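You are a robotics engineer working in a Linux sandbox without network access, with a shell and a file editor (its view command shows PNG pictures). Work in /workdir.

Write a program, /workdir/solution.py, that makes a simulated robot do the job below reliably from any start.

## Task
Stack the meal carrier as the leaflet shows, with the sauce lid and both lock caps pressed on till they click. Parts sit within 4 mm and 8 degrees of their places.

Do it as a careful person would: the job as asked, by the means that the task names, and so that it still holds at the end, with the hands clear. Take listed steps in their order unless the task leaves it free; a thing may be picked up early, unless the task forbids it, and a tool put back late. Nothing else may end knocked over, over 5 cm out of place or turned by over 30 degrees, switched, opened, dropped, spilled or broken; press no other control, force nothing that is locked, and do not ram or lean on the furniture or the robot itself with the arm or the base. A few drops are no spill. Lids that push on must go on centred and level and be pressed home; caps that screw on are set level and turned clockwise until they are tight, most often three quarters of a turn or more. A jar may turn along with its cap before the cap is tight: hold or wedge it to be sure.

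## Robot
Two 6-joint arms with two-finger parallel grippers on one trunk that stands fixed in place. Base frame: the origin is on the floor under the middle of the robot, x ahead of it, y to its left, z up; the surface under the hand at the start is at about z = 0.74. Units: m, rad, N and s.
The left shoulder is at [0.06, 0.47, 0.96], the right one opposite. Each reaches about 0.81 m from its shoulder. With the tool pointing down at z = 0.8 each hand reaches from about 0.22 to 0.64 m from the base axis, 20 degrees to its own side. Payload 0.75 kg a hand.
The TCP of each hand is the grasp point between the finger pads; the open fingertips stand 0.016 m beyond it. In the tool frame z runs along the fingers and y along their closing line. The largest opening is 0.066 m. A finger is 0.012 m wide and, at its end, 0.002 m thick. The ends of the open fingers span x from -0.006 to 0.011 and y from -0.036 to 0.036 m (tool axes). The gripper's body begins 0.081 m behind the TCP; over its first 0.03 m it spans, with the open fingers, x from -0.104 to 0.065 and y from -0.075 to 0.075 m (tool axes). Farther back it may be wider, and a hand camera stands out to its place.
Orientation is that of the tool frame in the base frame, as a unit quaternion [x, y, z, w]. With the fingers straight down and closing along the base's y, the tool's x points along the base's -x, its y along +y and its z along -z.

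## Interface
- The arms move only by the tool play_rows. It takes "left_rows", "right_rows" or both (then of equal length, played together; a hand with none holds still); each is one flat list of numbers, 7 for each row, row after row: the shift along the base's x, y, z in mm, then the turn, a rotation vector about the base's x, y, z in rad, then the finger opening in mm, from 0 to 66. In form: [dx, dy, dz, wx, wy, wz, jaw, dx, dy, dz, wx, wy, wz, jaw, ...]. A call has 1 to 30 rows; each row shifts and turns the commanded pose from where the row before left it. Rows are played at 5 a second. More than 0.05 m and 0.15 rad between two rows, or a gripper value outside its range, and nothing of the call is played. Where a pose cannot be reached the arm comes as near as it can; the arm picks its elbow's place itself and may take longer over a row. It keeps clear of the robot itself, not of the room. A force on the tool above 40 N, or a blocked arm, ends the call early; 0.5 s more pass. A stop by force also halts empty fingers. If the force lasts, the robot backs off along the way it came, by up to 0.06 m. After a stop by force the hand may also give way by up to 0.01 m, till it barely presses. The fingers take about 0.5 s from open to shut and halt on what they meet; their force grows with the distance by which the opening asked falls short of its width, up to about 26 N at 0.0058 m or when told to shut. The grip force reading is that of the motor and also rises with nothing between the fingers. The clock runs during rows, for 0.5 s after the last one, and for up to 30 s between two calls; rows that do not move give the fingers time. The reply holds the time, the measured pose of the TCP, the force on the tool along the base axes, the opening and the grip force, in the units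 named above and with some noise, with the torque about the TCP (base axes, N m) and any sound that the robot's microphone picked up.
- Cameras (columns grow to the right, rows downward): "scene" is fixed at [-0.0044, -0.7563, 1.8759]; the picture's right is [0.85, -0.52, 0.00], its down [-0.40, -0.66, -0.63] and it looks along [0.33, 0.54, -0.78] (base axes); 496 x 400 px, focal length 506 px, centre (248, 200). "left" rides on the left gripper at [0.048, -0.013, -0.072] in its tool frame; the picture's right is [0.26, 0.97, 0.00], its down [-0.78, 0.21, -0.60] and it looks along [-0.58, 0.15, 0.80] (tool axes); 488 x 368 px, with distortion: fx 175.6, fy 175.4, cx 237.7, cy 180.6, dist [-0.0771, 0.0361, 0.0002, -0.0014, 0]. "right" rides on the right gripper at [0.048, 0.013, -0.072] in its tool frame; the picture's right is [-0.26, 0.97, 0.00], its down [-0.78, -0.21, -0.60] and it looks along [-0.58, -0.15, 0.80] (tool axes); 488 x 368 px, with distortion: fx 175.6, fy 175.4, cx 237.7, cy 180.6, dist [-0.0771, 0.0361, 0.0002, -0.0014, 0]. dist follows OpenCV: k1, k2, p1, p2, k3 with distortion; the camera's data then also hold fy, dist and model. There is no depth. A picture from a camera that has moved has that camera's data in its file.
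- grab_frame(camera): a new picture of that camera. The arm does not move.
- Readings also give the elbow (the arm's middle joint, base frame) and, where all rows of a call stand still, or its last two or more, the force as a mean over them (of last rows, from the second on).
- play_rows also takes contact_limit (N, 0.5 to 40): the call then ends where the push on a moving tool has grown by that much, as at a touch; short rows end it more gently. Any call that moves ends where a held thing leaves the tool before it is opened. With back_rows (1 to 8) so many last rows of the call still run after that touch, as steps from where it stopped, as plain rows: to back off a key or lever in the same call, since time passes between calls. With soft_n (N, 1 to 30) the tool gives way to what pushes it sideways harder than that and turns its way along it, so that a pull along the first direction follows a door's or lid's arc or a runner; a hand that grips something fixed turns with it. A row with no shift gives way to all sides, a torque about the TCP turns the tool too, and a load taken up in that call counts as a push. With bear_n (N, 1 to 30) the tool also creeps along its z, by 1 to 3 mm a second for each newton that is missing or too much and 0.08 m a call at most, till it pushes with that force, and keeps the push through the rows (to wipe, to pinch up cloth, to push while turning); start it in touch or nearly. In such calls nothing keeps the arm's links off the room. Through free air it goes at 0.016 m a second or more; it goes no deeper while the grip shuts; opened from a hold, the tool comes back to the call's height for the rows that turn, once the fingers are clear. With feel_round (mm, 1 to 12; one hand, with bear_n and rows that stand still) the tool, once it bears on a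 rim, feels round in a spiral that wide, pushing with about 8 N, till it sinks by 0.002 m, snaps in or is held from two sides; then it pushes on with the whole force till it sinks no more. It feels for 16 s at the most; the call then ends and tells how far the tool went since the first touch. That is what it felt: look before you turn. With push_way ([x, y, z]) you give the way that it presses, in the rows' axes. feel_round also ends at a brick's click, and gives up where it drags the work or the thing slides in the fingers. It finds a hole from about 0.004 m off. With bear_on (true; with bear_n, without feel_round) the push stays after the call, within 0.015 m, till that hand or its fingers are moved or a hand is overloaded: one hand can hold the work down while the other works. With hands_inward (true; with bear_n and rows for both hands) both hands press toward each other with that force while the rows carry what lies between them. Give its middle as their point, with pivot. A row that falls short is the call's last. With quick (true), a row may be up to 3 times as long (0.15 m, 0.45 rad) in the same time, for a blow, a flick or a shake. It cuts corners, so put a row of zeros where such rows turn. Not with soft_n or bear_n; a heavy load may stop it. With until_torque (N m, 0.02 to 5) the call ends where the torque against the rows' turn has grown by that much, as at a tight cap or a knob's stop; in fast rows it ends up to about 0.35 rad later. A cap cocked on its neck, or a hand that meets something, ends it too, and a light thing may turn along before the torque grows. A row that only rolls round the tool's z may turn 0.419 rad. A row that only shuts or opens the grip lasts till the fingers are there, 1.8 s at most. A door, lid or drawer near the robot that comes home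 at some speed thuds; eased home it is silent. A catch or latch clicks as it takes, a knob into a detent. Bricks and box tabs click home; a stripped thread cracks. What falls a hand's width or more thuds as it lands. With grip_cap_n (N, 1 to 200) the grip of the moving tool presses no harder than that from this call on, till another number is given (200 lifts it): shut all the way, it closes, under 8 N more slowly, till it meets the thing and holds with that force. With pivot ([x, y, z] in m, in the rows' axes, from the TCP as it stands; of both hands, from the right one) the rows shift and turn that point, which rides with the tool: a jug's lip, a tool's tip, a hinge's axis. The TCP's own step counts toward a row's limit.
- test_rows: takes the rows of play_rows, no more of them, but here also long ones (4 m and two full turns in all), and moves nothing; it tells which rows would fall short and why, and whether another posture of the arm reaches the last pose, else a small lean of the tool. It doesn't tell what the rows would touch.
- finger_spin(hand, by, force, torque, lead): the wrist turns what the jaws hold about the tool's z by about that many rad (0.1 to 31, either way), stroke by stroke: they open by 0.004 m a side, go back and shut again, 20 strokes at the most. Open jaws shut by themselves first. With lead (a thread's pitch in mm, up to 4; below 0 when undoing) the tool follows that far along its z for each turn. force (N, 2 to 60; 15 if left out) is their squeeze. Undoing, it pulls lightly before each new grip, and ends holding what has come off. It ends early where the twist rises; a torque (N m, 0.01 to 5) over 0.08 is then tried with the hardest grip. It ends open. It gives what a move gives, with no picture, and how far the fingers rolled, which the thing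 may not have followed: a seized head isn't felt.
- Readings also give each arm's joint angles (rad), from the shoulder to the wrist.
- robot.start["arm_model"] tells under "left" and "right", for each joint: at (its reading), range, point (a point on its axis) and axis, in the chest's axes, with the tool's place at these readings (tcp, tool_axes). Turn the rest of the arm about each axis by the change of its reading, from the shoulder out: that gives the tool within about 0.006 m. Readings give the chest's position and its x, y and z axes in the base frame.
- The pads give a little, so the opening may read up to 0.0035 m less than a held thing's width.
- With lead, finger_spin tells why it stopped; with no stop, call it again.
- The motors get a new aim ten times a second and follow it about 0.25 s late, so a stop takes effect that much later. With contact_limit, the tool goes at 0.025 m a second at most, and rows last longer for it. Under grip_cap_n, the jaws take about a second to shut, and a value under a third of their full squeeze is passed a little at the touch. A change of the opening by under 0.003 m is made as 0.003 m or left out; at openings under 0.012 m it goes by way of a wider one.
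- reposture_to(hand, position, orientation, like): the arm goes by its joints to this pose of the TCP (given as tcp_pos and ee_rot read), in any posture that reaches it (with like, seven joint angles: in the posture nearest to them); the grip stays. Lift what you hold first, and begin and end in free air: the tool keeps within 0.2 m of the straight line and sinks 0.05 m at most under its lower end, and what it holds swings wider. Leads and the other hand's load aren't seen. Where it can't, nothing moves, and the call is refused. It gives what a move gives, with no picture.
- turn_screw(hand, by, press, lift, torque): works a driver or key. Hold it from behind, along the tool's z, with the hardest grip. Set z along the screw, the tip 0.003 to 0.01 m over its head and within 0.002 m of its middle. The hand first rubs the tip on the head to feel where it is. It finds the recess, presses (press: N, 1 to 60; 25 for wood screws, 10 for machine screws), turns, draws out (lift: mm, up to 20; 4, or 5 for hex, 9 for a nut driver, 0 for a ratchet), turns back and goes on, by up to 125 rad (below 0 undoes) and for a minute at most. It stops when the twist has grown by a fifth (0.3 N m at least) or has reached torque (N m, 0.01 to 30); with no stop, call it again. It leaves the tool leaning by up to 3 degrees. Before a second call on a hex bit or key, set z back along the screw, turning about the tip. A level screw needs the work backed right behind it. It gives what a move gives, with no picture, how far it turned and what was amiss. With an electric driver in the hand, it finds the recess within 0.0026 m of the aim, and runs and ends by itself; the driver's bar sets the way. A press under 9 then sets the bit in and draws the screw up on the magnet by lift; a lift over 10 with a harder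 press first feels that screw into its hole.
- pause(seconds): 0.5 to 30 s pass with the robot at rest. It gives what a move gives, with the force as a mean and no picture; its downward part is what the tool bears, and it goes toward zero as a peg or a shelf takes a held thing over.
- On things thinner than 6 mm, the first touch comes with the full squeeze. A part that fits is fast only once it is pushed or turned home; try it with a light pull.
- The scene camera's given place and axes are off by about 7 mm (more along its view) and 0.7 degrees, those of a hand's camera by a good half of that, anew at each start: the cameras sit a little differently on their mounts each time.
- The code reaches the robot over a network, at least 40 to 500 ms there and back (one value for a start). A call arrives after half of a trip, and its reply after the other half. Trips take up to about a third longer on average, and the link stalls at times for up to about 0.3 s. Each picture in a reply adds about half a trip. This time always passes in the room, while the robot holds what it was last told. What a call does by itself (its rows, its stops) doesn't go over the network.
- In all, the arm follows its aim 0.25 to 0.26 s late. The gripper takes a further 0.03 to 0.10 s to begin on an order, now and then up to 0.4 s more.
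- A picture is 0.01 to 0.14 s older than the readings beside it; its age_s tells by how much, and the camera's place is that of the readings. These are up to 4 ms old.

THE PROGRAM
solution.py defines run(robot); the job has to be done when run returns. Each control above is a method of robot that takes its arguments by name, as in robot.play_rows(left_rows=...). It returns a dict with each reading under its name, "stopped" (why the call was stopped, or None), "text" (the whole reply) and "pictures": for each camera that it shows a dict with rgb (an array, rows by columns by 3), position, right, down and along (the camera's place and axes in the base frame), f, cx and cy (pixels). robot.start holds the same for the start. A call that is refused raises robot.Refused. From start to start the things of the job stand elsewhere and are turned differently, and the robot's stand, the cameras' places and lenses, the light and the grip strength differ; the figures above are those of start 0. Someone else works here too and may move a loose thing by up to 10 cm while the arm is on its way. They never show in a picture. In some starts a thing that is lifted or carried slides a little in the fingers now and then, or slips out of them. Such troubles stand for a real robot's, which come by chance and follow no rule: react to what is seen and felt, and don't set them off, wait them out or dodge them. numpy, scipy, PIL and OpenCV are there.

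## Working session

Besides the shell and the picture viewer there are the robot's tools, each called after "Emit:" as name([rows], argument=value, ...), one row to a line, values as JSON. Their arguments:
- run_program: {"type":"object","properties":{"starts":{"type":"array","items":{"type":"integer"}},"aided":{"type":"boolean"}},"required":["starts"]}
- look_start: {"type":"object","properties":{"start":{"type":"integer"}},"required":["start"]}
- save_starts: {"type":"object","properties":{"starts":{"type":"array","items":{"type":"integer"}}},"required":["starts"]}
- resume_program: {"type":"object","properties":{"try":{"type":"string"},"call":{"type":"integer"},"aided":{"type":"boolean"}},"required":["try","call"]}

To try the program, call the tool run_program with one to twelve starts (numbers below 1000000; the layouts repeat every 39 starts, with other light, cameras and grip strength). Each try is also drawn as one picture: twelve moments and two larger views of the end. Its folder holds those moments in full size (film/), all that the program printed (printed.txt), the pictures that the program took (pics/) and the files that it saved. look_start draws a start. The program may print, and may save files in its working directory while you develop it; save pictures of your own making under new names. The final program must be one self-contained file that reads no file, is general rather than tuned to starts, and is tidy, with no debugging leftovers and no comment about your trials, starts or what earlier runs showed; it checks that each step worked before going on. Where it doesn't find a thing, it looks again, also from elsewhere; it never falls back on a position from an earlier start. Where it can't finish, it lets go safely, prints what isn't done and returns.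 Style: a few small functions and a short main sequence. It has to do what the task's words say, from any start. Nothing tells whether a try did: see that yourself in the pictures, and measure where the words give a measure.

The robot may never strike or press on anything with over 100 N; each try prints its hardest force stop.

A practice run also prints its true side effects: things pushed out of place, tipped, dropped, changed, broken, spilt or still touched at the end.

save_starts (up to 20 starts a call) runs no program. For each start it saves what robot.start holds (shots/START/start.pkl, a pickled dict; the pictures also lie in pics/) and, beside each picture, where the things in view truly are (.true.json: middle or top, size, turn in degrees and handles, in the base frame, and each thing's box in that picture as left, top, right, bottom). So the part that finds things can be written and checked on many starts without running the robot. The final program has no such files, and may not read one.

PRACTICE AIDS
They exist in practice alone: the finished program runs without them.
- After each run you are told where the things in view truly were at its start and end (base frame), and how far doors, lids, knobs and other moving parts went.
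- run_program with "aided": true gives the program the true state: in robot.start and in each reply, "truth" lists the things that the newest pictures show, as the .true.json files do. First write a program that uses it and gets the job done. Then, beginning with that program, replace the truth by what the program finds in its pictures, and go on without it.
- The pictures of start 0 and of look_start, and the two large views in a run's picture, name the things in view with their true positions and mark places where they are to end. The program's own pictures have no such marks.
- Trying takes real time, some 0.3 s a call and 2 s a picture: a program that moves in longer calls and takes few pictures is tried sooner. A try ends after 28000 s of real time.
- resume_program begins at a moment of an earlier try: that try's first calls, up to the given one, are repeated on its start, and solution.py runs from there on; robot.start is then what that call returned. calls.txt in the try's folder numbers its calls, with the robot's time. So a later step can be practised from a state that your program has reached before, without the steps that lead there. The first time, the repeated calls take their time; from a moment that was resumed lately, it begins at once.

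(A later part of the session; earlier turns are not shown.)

Emit:
run_program(starts=[82,83,84,88,93,95,103,113,114], aided=true)

```text
start 82: the program ran to its end; ended at 851 s after 558 calls; force stops 0; side effects: none; picture: runs/026_start82/film.png
truly, at the start (base frame, m): carrier frame middle [0.487, -0.078, 0.839], turned -74.0 degrees; blue carrier pot middle [0.333, 0.13, 0.767], turned -81.0 degrees; yellow carrier pot middle [0.554, 0.139, 0.767], turned -170.0 degrees; red carrier pot middle [0.4, 0.351, 0.767], turned 86.0 degrees; carrier lid middle [0.322, -0.232, 0.748], turned -88.0 degrees; carrier lid middle [0.464, -0.256, 0.748], turned -178.0 degrees; carrier lid middle [0.316, -0.397, 0.748], turned -92.0 degrees; pot divider middle [0.535, -0.41, 0.766], turned -90.0 degrees; sauce tub middle [0.701, -0.37, 0.754], turned -106.0 degrees; carrier handle middle [0.291, -0.07, 0.762], turned 114.0 degrees; sauce lid middle [0.58, -0.225, 0.745], turned 150.0 degrees; lock cap middle [0.62, -0.344, 0.75], turned 163.0 degrees; lock cap middle [0.349, -0.537, 0.75], turned -135.0 degrees; drying board middle [0.485, -0.41, 0.751], turned -90.0 degrees
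truly, at the end (base frame, m): carrier frame middle [0.31, 0.01, 0.839], turned -25.0 degrees; blue carrier pot middle [0.311, 0.011, 0.772], turned 155.0 degrees; yellow carrier pot middle [0.31, 0.009, 0.829], turned 155.0 degrees; red carrier pot middle [0.312, 0.01, 0.886], turned 155.0 degrees; carrier lid middle [0.31, 0.009, 0.851], turned -113.0 degrees; carrier lid middle [0.312, 0.011, 0.908], turned -54.0 degrees; carrier lid middle [0.311, 0.011, 0.794], turned -71.0 degrees; carrier handle middle [0.311, 0.01, 0.938], turned 155.0 degrees; lock cap middle [0.375, -0.02, 0.935], turned -92.0 degrees; lock cap middle [0.246, 0.04, 0.935], turned -157.0 degrees; drying board middle [0.485, -0.41, 0.751], turned -90.0 degrees; white pizza box lid flap middle [0.4, -0.725, 0.741], turned to 0.0 degrees (shut 90.0, open 0.0)
truly, parts that move: white pizza box lid flap turns from 90 (shut) to 0 (open) degrees: 0 at the start, 0 to 0 on the way, 0 at the end; white pizza box right lid wing turns from 90 (shut) to 0 (open) degrees: 0 at the start, 0 to 0 on the way, 0 at the end; white pizza box lid turns from 90 (shut) to 0 (open) degrees: 0 at the start, 0 to 0 on the way, 0 at the end; white pizza box left lid wing turns from 90 (shut) to 0 (open) degrees: 0 at the start, 0 to 0 on the way, 0 at the end

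start 83: the program ran to its end; ended at 919 s after 574 calls; force stops 0; side effects: none; picture: runs/026_start83/film.png
truly, at the start (base frame, m): carrier frame middle [0.567, -0.061, 0.839], turned 93.0 degrees; blue carrier pot middle [0.323, 0.129, 0.767], turned -84.0 degrees; yellow carrier pot middle [0.565, 0.13, 0.767], turned -88.0 degrees; red carrier pot middle [0.326, 0.333, 0.767], turned 114.0 degrees; carrier lid middle [0.312, -0.228, 0.748], turned -83.0 degrees; carrier lid middle [0.5, -0.228, 0.748], turned -84.0 degrees; carrier lid middle [0.287, -0.435, 0.748], turned -89.0 degrees; pot divider middle [0.535, -0.41, 0.766], turned -90.0 degrees; sauce tub middle [0.391, -0.439, 0.759], turned -111.0 degrees; carrier handle middle [0.29, -0.065, 0.762], turned -72.0 degrees; sauce lid middle [0.622, -0.352, 0.745], turned 136.0 degrees; lock cap middle [0.391, 0.013, 0.75], turned 96.0 degrees; lock cap middle [0.591, -0.438, 0.75], turned -155.0 degrees; drying board middle [0.485, -0.41, 0.751], turned -90.0 degrees
truly, at the end (base frame, m): carrier frame middle [0.316, 0.005, 0.839], turned 161.0 degrees; blue carrier pot middle [0.317, 0.005, 0.772], turned -19.0 degrees; yellow carrier pot middle [0.317, 0.005, 0.829], turned 161.0 degrees; red carrier pot middle [0.317, 0.005, 0.886], turned 161.0 degrees; carrier lid middle [0.318, 0.006, 0.851], turned -43.0 degrees; carrier lid middle [0.317, 0.005, 0.908], turned -29.0 degrees; carrier lid middle [0.317, 0.005, 0.794], turned -140.0 degrees; carrier handle middle [0.317, 0.005, 0.938], turned -19.0 degrees; lock cap middle [0.249, 0.029, 0.935], turned 1.0 degrees; lock cap middle [0.383, -0.018, 0.935], turned -116.0 degrees; drying board middle [0.485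, -0.41, 0.751], turned -90.0 degrees; white pizza box lid flap middle [0.4, -0.725, 0.741], turned to 0.0 degrees (shut 90.0, open 0.0)
truly, parts that move: white pizza box lid flap turns from 90 (shut) to 0 (open) degrees: 0 at the start, 0 to 0 on the way, 0 at the end; white pizza box right lid wing turns from 90 (shut) to 0 (open) degrees: 0 at the start, 0 to 0 on the way, 0 at the end; white pizza box left lid wing turns from 90 (shut) to 0 (open) degrees: 0 at the start, 0 to 0 on the way, 0 at the end; white pizza box lid turns from 90 (shut) to 0 (open) degrees: 0 at the start, 0 to 0 on the way, 0 at the end
frame: it is not where it was
sauce tub: it is not where it was

start 84: the program ran to its end; ended at 996 s after 631 calls; force stops 0; side effects: none; picture: runs/026_start84/film.png
truly, at the start (base frame, m): carrier frame middle [0.497, -0.049, 0.839], turned -89.0 degrees; blue carrier pot middle [0.45, 0.163, 0.767], turned -95.0 degrees; yellow carrier pot middle [0.604, 0.178, 0.767], turned 85.0 degrees; red carrier pot middle [0.458, 0.362, 0.767], turned -11.0 degrees; carrier lid middle [0.355, -0.218, 0.748], turned -78.0 degrees; carrier lid middle [0.638, -0.036, 0.748], turned -179.0 degrees; carrier lid middle [0.334, -0.373, 0.748], turned -177.0 degrees; pot divider middle [0.664, -0.353, 0.766], turned -93.0 degrees; sauce tub middle [0.548, -0.484, 0.754], turned 134.0 degrees; carrier handle middle [0.331, 0.046, 0.762], turned 76.0 degrees; sauce lid middle [0.586, -0.187, 0.745], turned 31.0 degrees; lock cap middle [0.481, -0.312, 0.75], turned -100.0 degrees; lock cap middle [0.461, -0.371, 0.75], turned 125.0 degrees; drying board middle [0.614, -0.35, 0.751], turned -93.0 degrees; white pizza box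 lid flap middle [0.45, -0.675, 0.741], turned to 0.0 degrees (shut 90.0, open 0.0)
truly, at the end (base frame, m): carrier frame middle [0.318, 0.008, 0.839], turned -26.0 degrees; blue carrier pot middle [0.319, 0.007, 0.772], turned -26.0 degrees; yellow carrier pot middle [0.319, 0.008, 0.829], turned -26.0 degrees; red carrier pot middle [0.319, 0.007, 0.886], turned 154.0 degrees; carrier lid middle [0.32, 0.009, 0.851], turned 46.0 degrees; carrier lid middle [0.319, 0.007, 0.908], turned -115.0 degrees; carrier lid middle [0.319, 0.007, 0.794], turned -24.0 degrees; carrier handle middle [0.318, 0.008, 0.938], turned -26.0 degrees; lock cap middle [0.254, 0.039, 0.935], turned -4.0 degrees; lock cap middle [0.382, -0.023, 0.935], turned -20.0 degrees; white pizza box lid flap middle [0.45, -0.675, 0.741], turned to 0.0 degrees (shut 90.0, open 0.0); drying board middle [0.616, -0.35, 0.751], turned -94.0 degrees
truly, parts that move: white pizza box lid flap turns from 90 (shut) to 0 (open) degrees: 0 at the start, 0 to 0 on the way, 0 at the end; white pizza box right lid wing turns from 90 (shut) to 0 (open) degrees: 0 at the start, 0 to 0 on the way, 0 at the end; white pizza box left lid wing turns from 90 (shut) to 0 (open) degrees: 0 at the start, 0 to 0 on the way, 0 at the end; white pizza box lid turns from 90 (shut) to 0 (open) degrees: 0 at the start, 0 to 0 on the way, 0 at the end
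handle: it does not go in

start 88: the program ran to its end; ended at 214 s after 96 calls; force stops 0; side effects: none; picture: runs/026_start88/film.png
truly, at the start (base frame, m): carrier frame middle [0.612, 0.103, 0.839], turned -78.0 degrees; blue carrier pot middle [0.341, 0.276, 0.767], turned -94.0 degrees; yellow carrier pot middle [0.58, 0.29, 0.767], turned -175.0 degrees; red carrier pot middle [0.46, 0.497, 0.767], turned 51.0 degrees; carrier lid middle [0.344, -0.096, 0.748], turned -87.0 degrees; carrier lid middle [0.578, -0.068, 0.748], turned -90.0 degrees; carrier lid middle [0.355, -0.24, 0.748], turned -90.0 degrees; pot divider middle [0.576, -0.243, 0.766], turned -94.0 degrees; sauce tub middle [0.685, -0.114, 0.754], turned 128.0 degrees; carrier handle middle [0.408, 0.085, 0.762], turned 85.0 degrees; sauce lid middle [0.685, -0.185, 0.745], turned 84.0 degrees; lock cap middle [0.59, -0.343, 0.75], turned -53.0 degrees; lock cap middle [0.356, -0.37, 0.75], turned 84.0 degrees; drying board middle [0.526, -0.24, 0.751], turned -94.0 degrees
truly, at the end (base frame, m): carrier frame middle [0.612, 0.103, 0.839], turned -78.0 degrees; blue carrier pot middle [0.341, 0.276, 0.767], turned -94.0 degrees; yellow carrier pot middle [0.58, 0.29, 0.767], turned -175.0 degrees; red carrier pot middle [0.46, 0.497, 0.767], turned 51.0 degrees; carrier lid middle [0.611, 0.448, 0.748], turned 33.0 degrees; carrier lid middle [0.578, -0.068, 0.748], turned -90.0 degrees; carrier lid middle [0.355, -0.24, 0.748], turned -90.0 degrees; pot divider middle [0.576, -0.243, 0.766], turned -94.0 degrees; sauce tub middle [0.685, -0.114, 0.754], turned 128.0 degrees; carrier handle middle [0.322, 0.526, 0.762], turned 61.0 degrees; sauce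 lid middle [0.685, -0.185, 0.745], turned 84.0 degrees; lock cap middle [0.59, -0.343, 0.75], turned -53.0 degrees; lock cap middle [0.356, -0.37, 0.75], turned 84.0 degrees; white pizza box lid flap middle [0.45, -0.575, 0.741], turned to 0.0 degrees (shut 90.0, open 0.0); white pizza box left lid wing middle [0.354, -0.672, 0.741], turned to 0.0 degrees (shut 90.0, open 0.0); white pizza box lid middle [0.45, -0.675, 0.741], turned to 0.0 degrees (shut 90.0, open 0.0)
truly, parts that move: white pizza box lid flap turns from 90 (shut) to 0 (open) degrees: 0 at the start, 0 to 0 on the way, 0 at the end; white pizza box left lid wing turns from 90 (shut) to 0 (open) degrees: 0 at the start, 0 to 0 on the way, 0 at the end; white pizza box lid turns from 90 (shut) to 0 (open) degrees: 0 at the start, 0 to 0 on the way, 0 at the end; white pizza box right lid wing turns from 90 (shut) to 0 (open) degrees: 0 at the start, 0 to 0 on the way, 0 at the end
frame: its rods cannot be reached
frame: its rods cannot be reached
frame: its rods cannot be reached
frame: its rods cannot be reached
frame: its rods cannot be reached
Stopped: gave up on the frame. Not stacked: blue pot, divider, lid, yellow pot, sauce tub, sauce lid, lid, red pot, lid, handle, lock cap, lock cap.

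start 93: the program ran to its end; ended at 829 s after 522 calls; force stops 0; side effects: none; picture: runs/026_start93/film.png
truly, at the start (base frame, m): carrier frame middle [0.52, -0.065, 0.839], turned -30.0 degrees; blue carrier pot middle [0.411, 0.143, 0.767], turned -99.0 degrees; yellow carrier pot middle [0.638, 0.146, 0.767], turned -94.0 degrees; red carrier pot middle [0.454, 0.337, 0.767], turned 19.0 degrees; carrier lid middle [0.344, -0.255, 0.748], turned -90.0 degrees; carrier lid middle [0.536, -0.236, 0.748], turned -89.0 degrees; carrier lid middle [0.364, -0.425, 0.748], turned -89.0 degrees; pot divider middle [0.581, -0.394, 0.766], turned -92.0 degrees; sauce tub middle [0.58, -0.534, 0.754], turned -86.0 degrees; carrier handle middle [0.383, -0.058, 0.762], turned -95.0 degrees; sauce lid middle [0.743, -0.302, 0.745], turned -72.0 degrees; lock cap middle [0.679, -0.211, 0.75], turned 35.0 degrees; lock cap middle [0.47, -0.464, 0.759], turned -46.0 degrees; drying board middle [0.531, -0.393, 0.751], turned -92.0 degrees
truly, at the end (base frame, m): carrier frame middle [0.319, 0.006, 0.839], turned -14.0 degrees; blue carrier pot middle [0.318, 0.005, 0.772], turned -14.0 degrees; yellow carrier pot middle [0.32, 0.005, 0.829], turned 166.0 degrees; red carrier pot middle [0.319, 0.005, 0.886], turned 166.0 degrees; carrier lid middle [0.319, 0.005, 0.908], turned -163.0 degrees; carrier lid middle [0.318, 0.004, 0.794], turned -59.0 degrees; carrier lid middle [0.319, 0.004, 0.851], turned 167.0 degrees; carrier handle middle [0.319, 0.006, 0.938], turned 167.0 degrees; lock cap middle [0.388, -0.011, 0.935], turned 128.0 degrees; lock cap middle [0.25, 0.022, 0.935], turned 61.0 degrees; drying board middle [0.531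, -0.393, 0.751], turned -92.0 degrees
truly, parts that move: white pizza box lid flap turns from 90 (shut) to 0 (open) degrees: 0 at the start, 0 to 0 on the way, 0 at the end; white pizza box right lid wing turns from 90 (shut) to 0 (open) degrees: 0 at the start, 0 to 0 on the way, 0 at the end; white pizza box lid turns from 90 (shut) to 0 (open) degrees: 0 at the start, 0 to 0 on the way, 0 at the end; white pizza box left lid wing turns from 90 (shut) to 0 (open) degrees: 0 at the start, 0 to 0 on the way, 0 at the end

start 95: the program ran to its end; ended at 1117 s after 589 calls; force stops 0; side effects: none; picture: runs/026_start95/film.png
truly, at the start (base frame, m): carrier frame middle [0.563, -0.009, 0.839], turned -10.0 degrees; blue carrier pot middle [0.352, 0.2, 0.767], turned -91.0 degrees; yellow carrier pot middle [0.604, 0.204, 0.767], turned -73.0 degrees; red carrier pot middle [0.505, 0.406, 0.767], turned 27.0 degrees; carrier lid middle [0.366, -0.233, 0.748], turned -92.0 degrees; carrier lid middle [0.526, -0.202, 0.748], turned -96.0 degrees; carrier lid middle [0.359, -0.436, 0.748], turned 5.0 degrees; pot divider middle [0.585, -0.36, 0.766], turned -90.0 degrees; sauce tub middle [0.667, -0.158, 0.754], turned -131.0 degrees; carrier handle middle [0.343, 0.0, 0.762], turned -78.0 degrees; sauce lid middle [0.707, -0.373, 0.745], turned -135.0 degrees; lock cap middle [0.583, -0.505, 0.75], turned -12.0 degrees; lock cap middle [0.478, -0.455, 0.749], turned 1.0 degrees; drying board middle [0.535, -0.36, 0.751], turned -90.0 degrees
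truly, at the end (base frame, m): carrier frame middle [0.318, 0.002, 0.839], turned -1.0 degrees; blue carrier pot middle [0.319, 0.001, 0.772], turned -1.0 degrees; yellow carrier pot middle [0.319, 0.002, 0.829], turned 179.0 degrees; red carrier pot middle [0.318, 0.002, 0.886], turned -2.0 degrees; carrier lid middle [0.32, 0.003, 0.851], turned -154.0 degrees; carrier lid middle [0.318, 0.002, 0.908], turned -67.0 degrees; carrier lid middle [0.319, 0.002, 0.794], turned -85.0 degrees; carrier handle middle [0.318, 0.002, 0.938], turned -1.0 degrees; lock cap middle [0.389, 0.001, 0.935], turned 45.0 degrees; lock cap middle [0.247, 0.004, 0.935], turned -175.0 degrees; drying board middle [0.535, -0.36, 0.751], turned -90.0 degrees; white pizza box lid flap middle [0.45, -0.675, 0.741], turned to 0.0 degrees (shut 90.0, open 0.0)
truly, parts that move: white pizza box lid flap turns from 90 (shut) to 0 (open) degrees: 0 at the start, 0 to 0 on the way, 0 at the end; white pizza box right lid wing turns from 90 (shut) to 0 (open) degrees: 0 at the start, 0 to 0 on the way, 0 at the end; white pizza box left lid wing turns from 90 (shut) to 0 (open) degrees: 0 at the start, 0 to 0 on the way, 0 at the end; white pizza box lid turns from 90 (shut) to 0 (open) degrees: 0 at the start, 0 to 0 on the way, 0 at the end
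lid: it is not where it was
lock cap: it is not where it was

start 103: the program ran to its end; ended at 469 s after 214 calls; force stops 0; side effects: none; picture: runs/026_start103/film.png
truly, at the start (base frame, m): carrier frame middle [0.355, 0.026, 0.839], turned -93.0 degrees; blue carrier pot middle [0.333, 0.222, 0.767], turned 91.0 degrees; yellow carrier pot middle [0.477, 0.234, 0.767], turned -84.0 degrees; red carrier pot middle [0.441, 0.446, 0.767], turned 108.0 degrees; carrier lid middle [0.318, -0.148, 0.748], turned -86.0 degrees; carrier lid middle [0.49, -0.135, 0.748], turned -90.0 degrees; carrier lid middle [0.306, -0.33, 0.748], turned 175.0 degrees; pot divider middle [0.527, -0.295, 0.766], turned -89.0 degrees; sauce tub middle [0.591, -0.016, 0.754], turned -139.0 degrees; carrier handle middle [0.507, 0.032, 0.762], turned -83.0 degrees; sauce lid middle [0.71, -0.198, 0.745], turned 172.0 degrees; lock cap middle [0.612, -0.329, 0.75], turned -64.0 degrees; lock cap middle [0.477, -0.346, 0.759], turned 122.0 degrees; drying board middle [0.477, -0.295, 0.751], turned -89.0 degrees
truly, at the end (base frame, m): carrier frame middle [0.325, 0.002, 0.839], turned -114.0 degrees; blue carrier pot middle [0.326, 0.002, 0.772], turned -114.0 degrees; yellow carrier pot middle [0.477, 0.234, 0.767], turned -84.0 degrees; red carrier pot middle [0.441, 0.446, 0.767], turned 108.0 degrees; carrier lid middle [0.318, -0.148, 0.748], turned -86.0 degrees; carrier lid middle [0.49, -0.135, 0.748], turned -90.0 degrees; carrier lid middle [0.306, -0.33, 0.748], turned 175.0 degrees; pot divider middle [0.327, 0.002, 0.765], turned 156.0 degrees; sauce tub middle [0.591, -0.016, 0.754], turned -139.0 degrees; carrier handle middle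 [0.507, 0.032, 0.762], turned -83.0 degrees; sauce lid middle [0.71, -0.198, 0.745], turned 172.0 degrees; lock cap middle [0.612, -0.329, 0.75], turned -64.0 degrees; lock cap middle [0.477, -0.346, 0.759], turned 122.0 degrees; white pizza box lid flap middle [0.4, -0.625, 0.741], turned to 0.0 degrees (shut 90.0, open 0.0); drying board middle [0.477, -0.295, 0.751], turned -89.0 degrees; white pizza box left lid wing middle [0.304, -0.722, 0.741], turned to 0.0 degrees (shut 90.0, open 0.0)
truly, parts that move: white pizza box lid flap turns from 90 (shut) to 0 (open) degrees: 0 at the start, 0 to 0 on the way, 0 at the end; white pizza box left lid wing turns from 90 (shut) to 0 (open) degrees: 0 at the start, 0 to 0 on the way, 0 at the end; white pizza box right lid wing turns from 90 (shut) to 0 (open) degrees: 0 at the start, 0 to 0 on the way, 0 at the end; white pizza box lid turns from 90 (shut) to 0 (open) degrees: 0 at the start, 0 to 0 on the way, 0 at the end
divider: it does not sit right
divider: it cannot be reached
divider: it is not where it was
divider: it is not where it was
divider: the fingers missed it
Stopped: gave up on the divider. Not stacked: divider, lid, yellow pot, sauce tub, sauce lid, lid, red pot, lid, handle, lock cap, lock cap.

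start 113: the program ran to its end; ended at 919 s after 517 calls; force stops 0; side effects: none; picture: runs/026_start113/film.png
truly, at the start (base frame, m): carrier frame middle [0.51, -0.01, 0.839], turned -90.0 degrees; blue carrier pot middle [0.424, 0.178, 0.767], turned -89.0 degrees; yellow carrier pot middle [0.614, 0.181, 0.767], turned 176.0 degrees; red carrier pot middle [0.544, 0.381, 0.767], turned -43.0 degrees; carrier lid middle [0.388, -0.178, 0.748], turned 89.0 degrees; carrier lid middle [0.611, -0.184, 0.748], turned -76.0 degrees; carrier lid middle [0.361, -0.439, 0.748], turned 174.0 degrees; pot divider middle [0.585, -0.36, 0.766], turned -90.0 degrees; sauce tub middle [0.516, -0.335, 0.763], turned 178.0 degrees; carrier handle middle [0.304, 0.016, 0.762], turned -84.0 degrees; sauce lid middle [0.685, -0.36, 0.745], turned 10.0 degrees; lock cap middle [0.526, -0.51, 0.75], turned 58.0 degrees; lock cap middle [0.527, -0.452, 0.749], turned -179.0 degrees; drying board middle [0.535, -0.36, 0.751], turned -90.0 degrees
truly, at the end (base frame, m): carrier frame middle [0.317, 0.008, 0.839], turned -15.0 degrees; blue carrier pot middle [0.318, 0.007, 0.772], turned -16.0 degrees; yellow carrier pot middle [0.318, 0.008, 0.829], turned 165.0 degrees; red carrier pot middle [0.318, 0.008, 0.886], turned 165.0 degrees; carrier lid middle [0.319, 0.008, 0.908], turned -166.0 degrees; carrier lid middle [0.318, 0.008, 0.794], turned -31.0 degrees; carrier lid middle [0.318, 0.008, 0.851], turned 68.0 degrees; carrier handle middle [0.318, 0.007, 0.938], turned -15.0 degrees; lock cap middle [0.249, 0.027, 0.935], turned -177.0 degrees; lock cap middle [0.527, -0.452, 0.749], turned -179.0 degrees; drying board middle [0.535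, -0.36, 0.751], turned -90.0 degrees; white pizza box lid flap middle [0.45, -0.675, 0.741], turned to 0.0 degrees (shut 90.0, open 0.0)
truly, parts that move: white pizza box lid flap turns from 90 (shut) to 0 (open) degrees: 0 at the start, 0 to 0 on the way, 0 at the end; white pizza box lid turns from 90 (shut) to 0 (open) degrees: 0 at the start, 0 to 0 on the way, 0 at the end; white pizza box right lid wing turns from 90 (shut) to 0 (open) degrees: 0 at the start, 0 to 0 on the way, 0 at the end; white pizza box left lid wing turns from 90 (shut) to 0 (open) degrees: 0 at the start, 0 to 0 on the way, 0 at the end
lock cap: it is not where it was
lock cap: there is no free way
lock cap: there is no free way
lock cap: there is no free way
lock cap: there is no free way
Stopped: gave up on the lock cap. Not stacked: lock cap.

start 114: the program ran to its end; ended at 1067 s after 640 calls; force stops 0; side effects: none; picture: runs/026_start114/film.png
truly, at the start (base frame, m): carrier frame middle [0.487, 0.053, 0.839], turned -1.0 degrees; blue carrier pot middle [0.402, 0.239, 0.767], turned -90.0 degrees; yellow carrier pot middle [0.589, 0.232, 0.767], turned -87.0 degrees; red carrier pot middle [0.45, 0.41, 0.767], turned -4.0 degrees; carrier lid middle [0.342, -0.128, 0.748], turned 176.0 degrees; carrier lid middle [0.492, -0.102, 0.748], turned -78.0 degrees; carrier lid middle [0.345, -0.271, 0.748], turned -94.0 degrees; pot divider middle [0.59, -0.301, 0.766], turned -92.0 degrees; sauce tub middle [0.638, -0.242, 0.759], turned 164.0 degrees; carrier handle middle [0.303, 0.098, 0.762], turned -90.0 degrees; sauce lid middle [0.408, -0.415, 0.745], turned -29.0 degrees; lock cap middle [0.626, -0.434, 0.75], turned 73.0 degrees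; lock cap middle [0.604, -0.067, 0.75], turned -16.0 degrees; drying board middle [0.54, -0.299, 0.751], turned -92.0 degrees; meal carrier leaflet middle [0.806, 0.162, 0.873], turned -87.0 degrees
truly, at the end (base frame, m): carrier frame middle [0.306, 0.003, 0.839], turned 13.0 degrees; blue carrier pot middle [0.307, 0.003, 0.772], turned 13.0 degrees; yellow carrier pot middle [0.307, 0.002, 0.829], turned -167.0 degrees; red carrier pot middle [0.307, 0.004, 0.886], turned -167.0 degrees; carrier lid middle [0.308, 0.004, 0.794], turned 130.0 degrees; carrier lid middle [0.306, 0.002, 0.851], turned -66.0 degrees; carrier lid middle [0.307, 0.004, 0.908], turned 173.0 degrees; carrier handle middle [0.306, 0.004, 0.938], turned -167.0 degrees; lock cap middle [0.237, -0.013, 0.935], turned 113.0 degrees; lock cap middle [0.375, 0.019, 0.935], turned -34.0 degrees; white pizza box lid flap middle [0.45, -0.625, 0.741], turned to 0.0 degrees (shut 90.0, open 0.0); drying board middle [0.54, -0.299, 0.751], turned -92.0 degrees; white pizza box left lid wing middle [0.354, -0.722, 0.741], turned to 0.0 degrees (shut 90.0, open 0.0); white pizza box lid middle [0.45, -0.726, 0.741], turned to 0.0 degrees (shut 90.0, open 0.0)
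truly, parts that move: white pizza box lid flap turns from 90 (shut) to 0 (open) degrees: 0 at the start, 0 to 0 on the way, 0 at the end; white pizza box left lid wing turns from 90 (shut) to 0 (open) degrees: 0 at the start, 0 to 0 on the way, 0 at the end; white pizza box lid turns from 90 (shut) to 0 (open) degrees: 0 at the start, 0 to 0 on the way, 0 at the end; white pizza box right lid wing turns from 90 (shut) to 0 (open) degrees: 0 at the start, 0 to 0 on the way, 0 at the end
sauce tub: the sauce tub is nowhere to be seen
sauce tub: the sauce tub is nowhere to be seen
```

```bash
cd /workdir; ls; wc -l src/*; ls runs | tail -20
```

```text
build.sh
data
dev
old
pics
runs
shots
solution.py
src
start0
tab.py
tab2.py
tab3.py
v
view.py
  157 src/1_geometry.py
  158 src/2_shapes.py
  291 src/3_vision.py
  189 src/4_arm.py
  213 src/5_world.py
  166 src/6_planner.py
  262 src/7_job.py
  255 src/8_task.py
 1691 total
024_start31
024_start36
024_start5
024_start6
024_start7
025_start0
025_start1
025_start11
025_start13
025_start27
025_start3
026_start103
026_start113
026_start114
026_start82
026_start83
026_start84
026_start88
026_start93
026_start95
```

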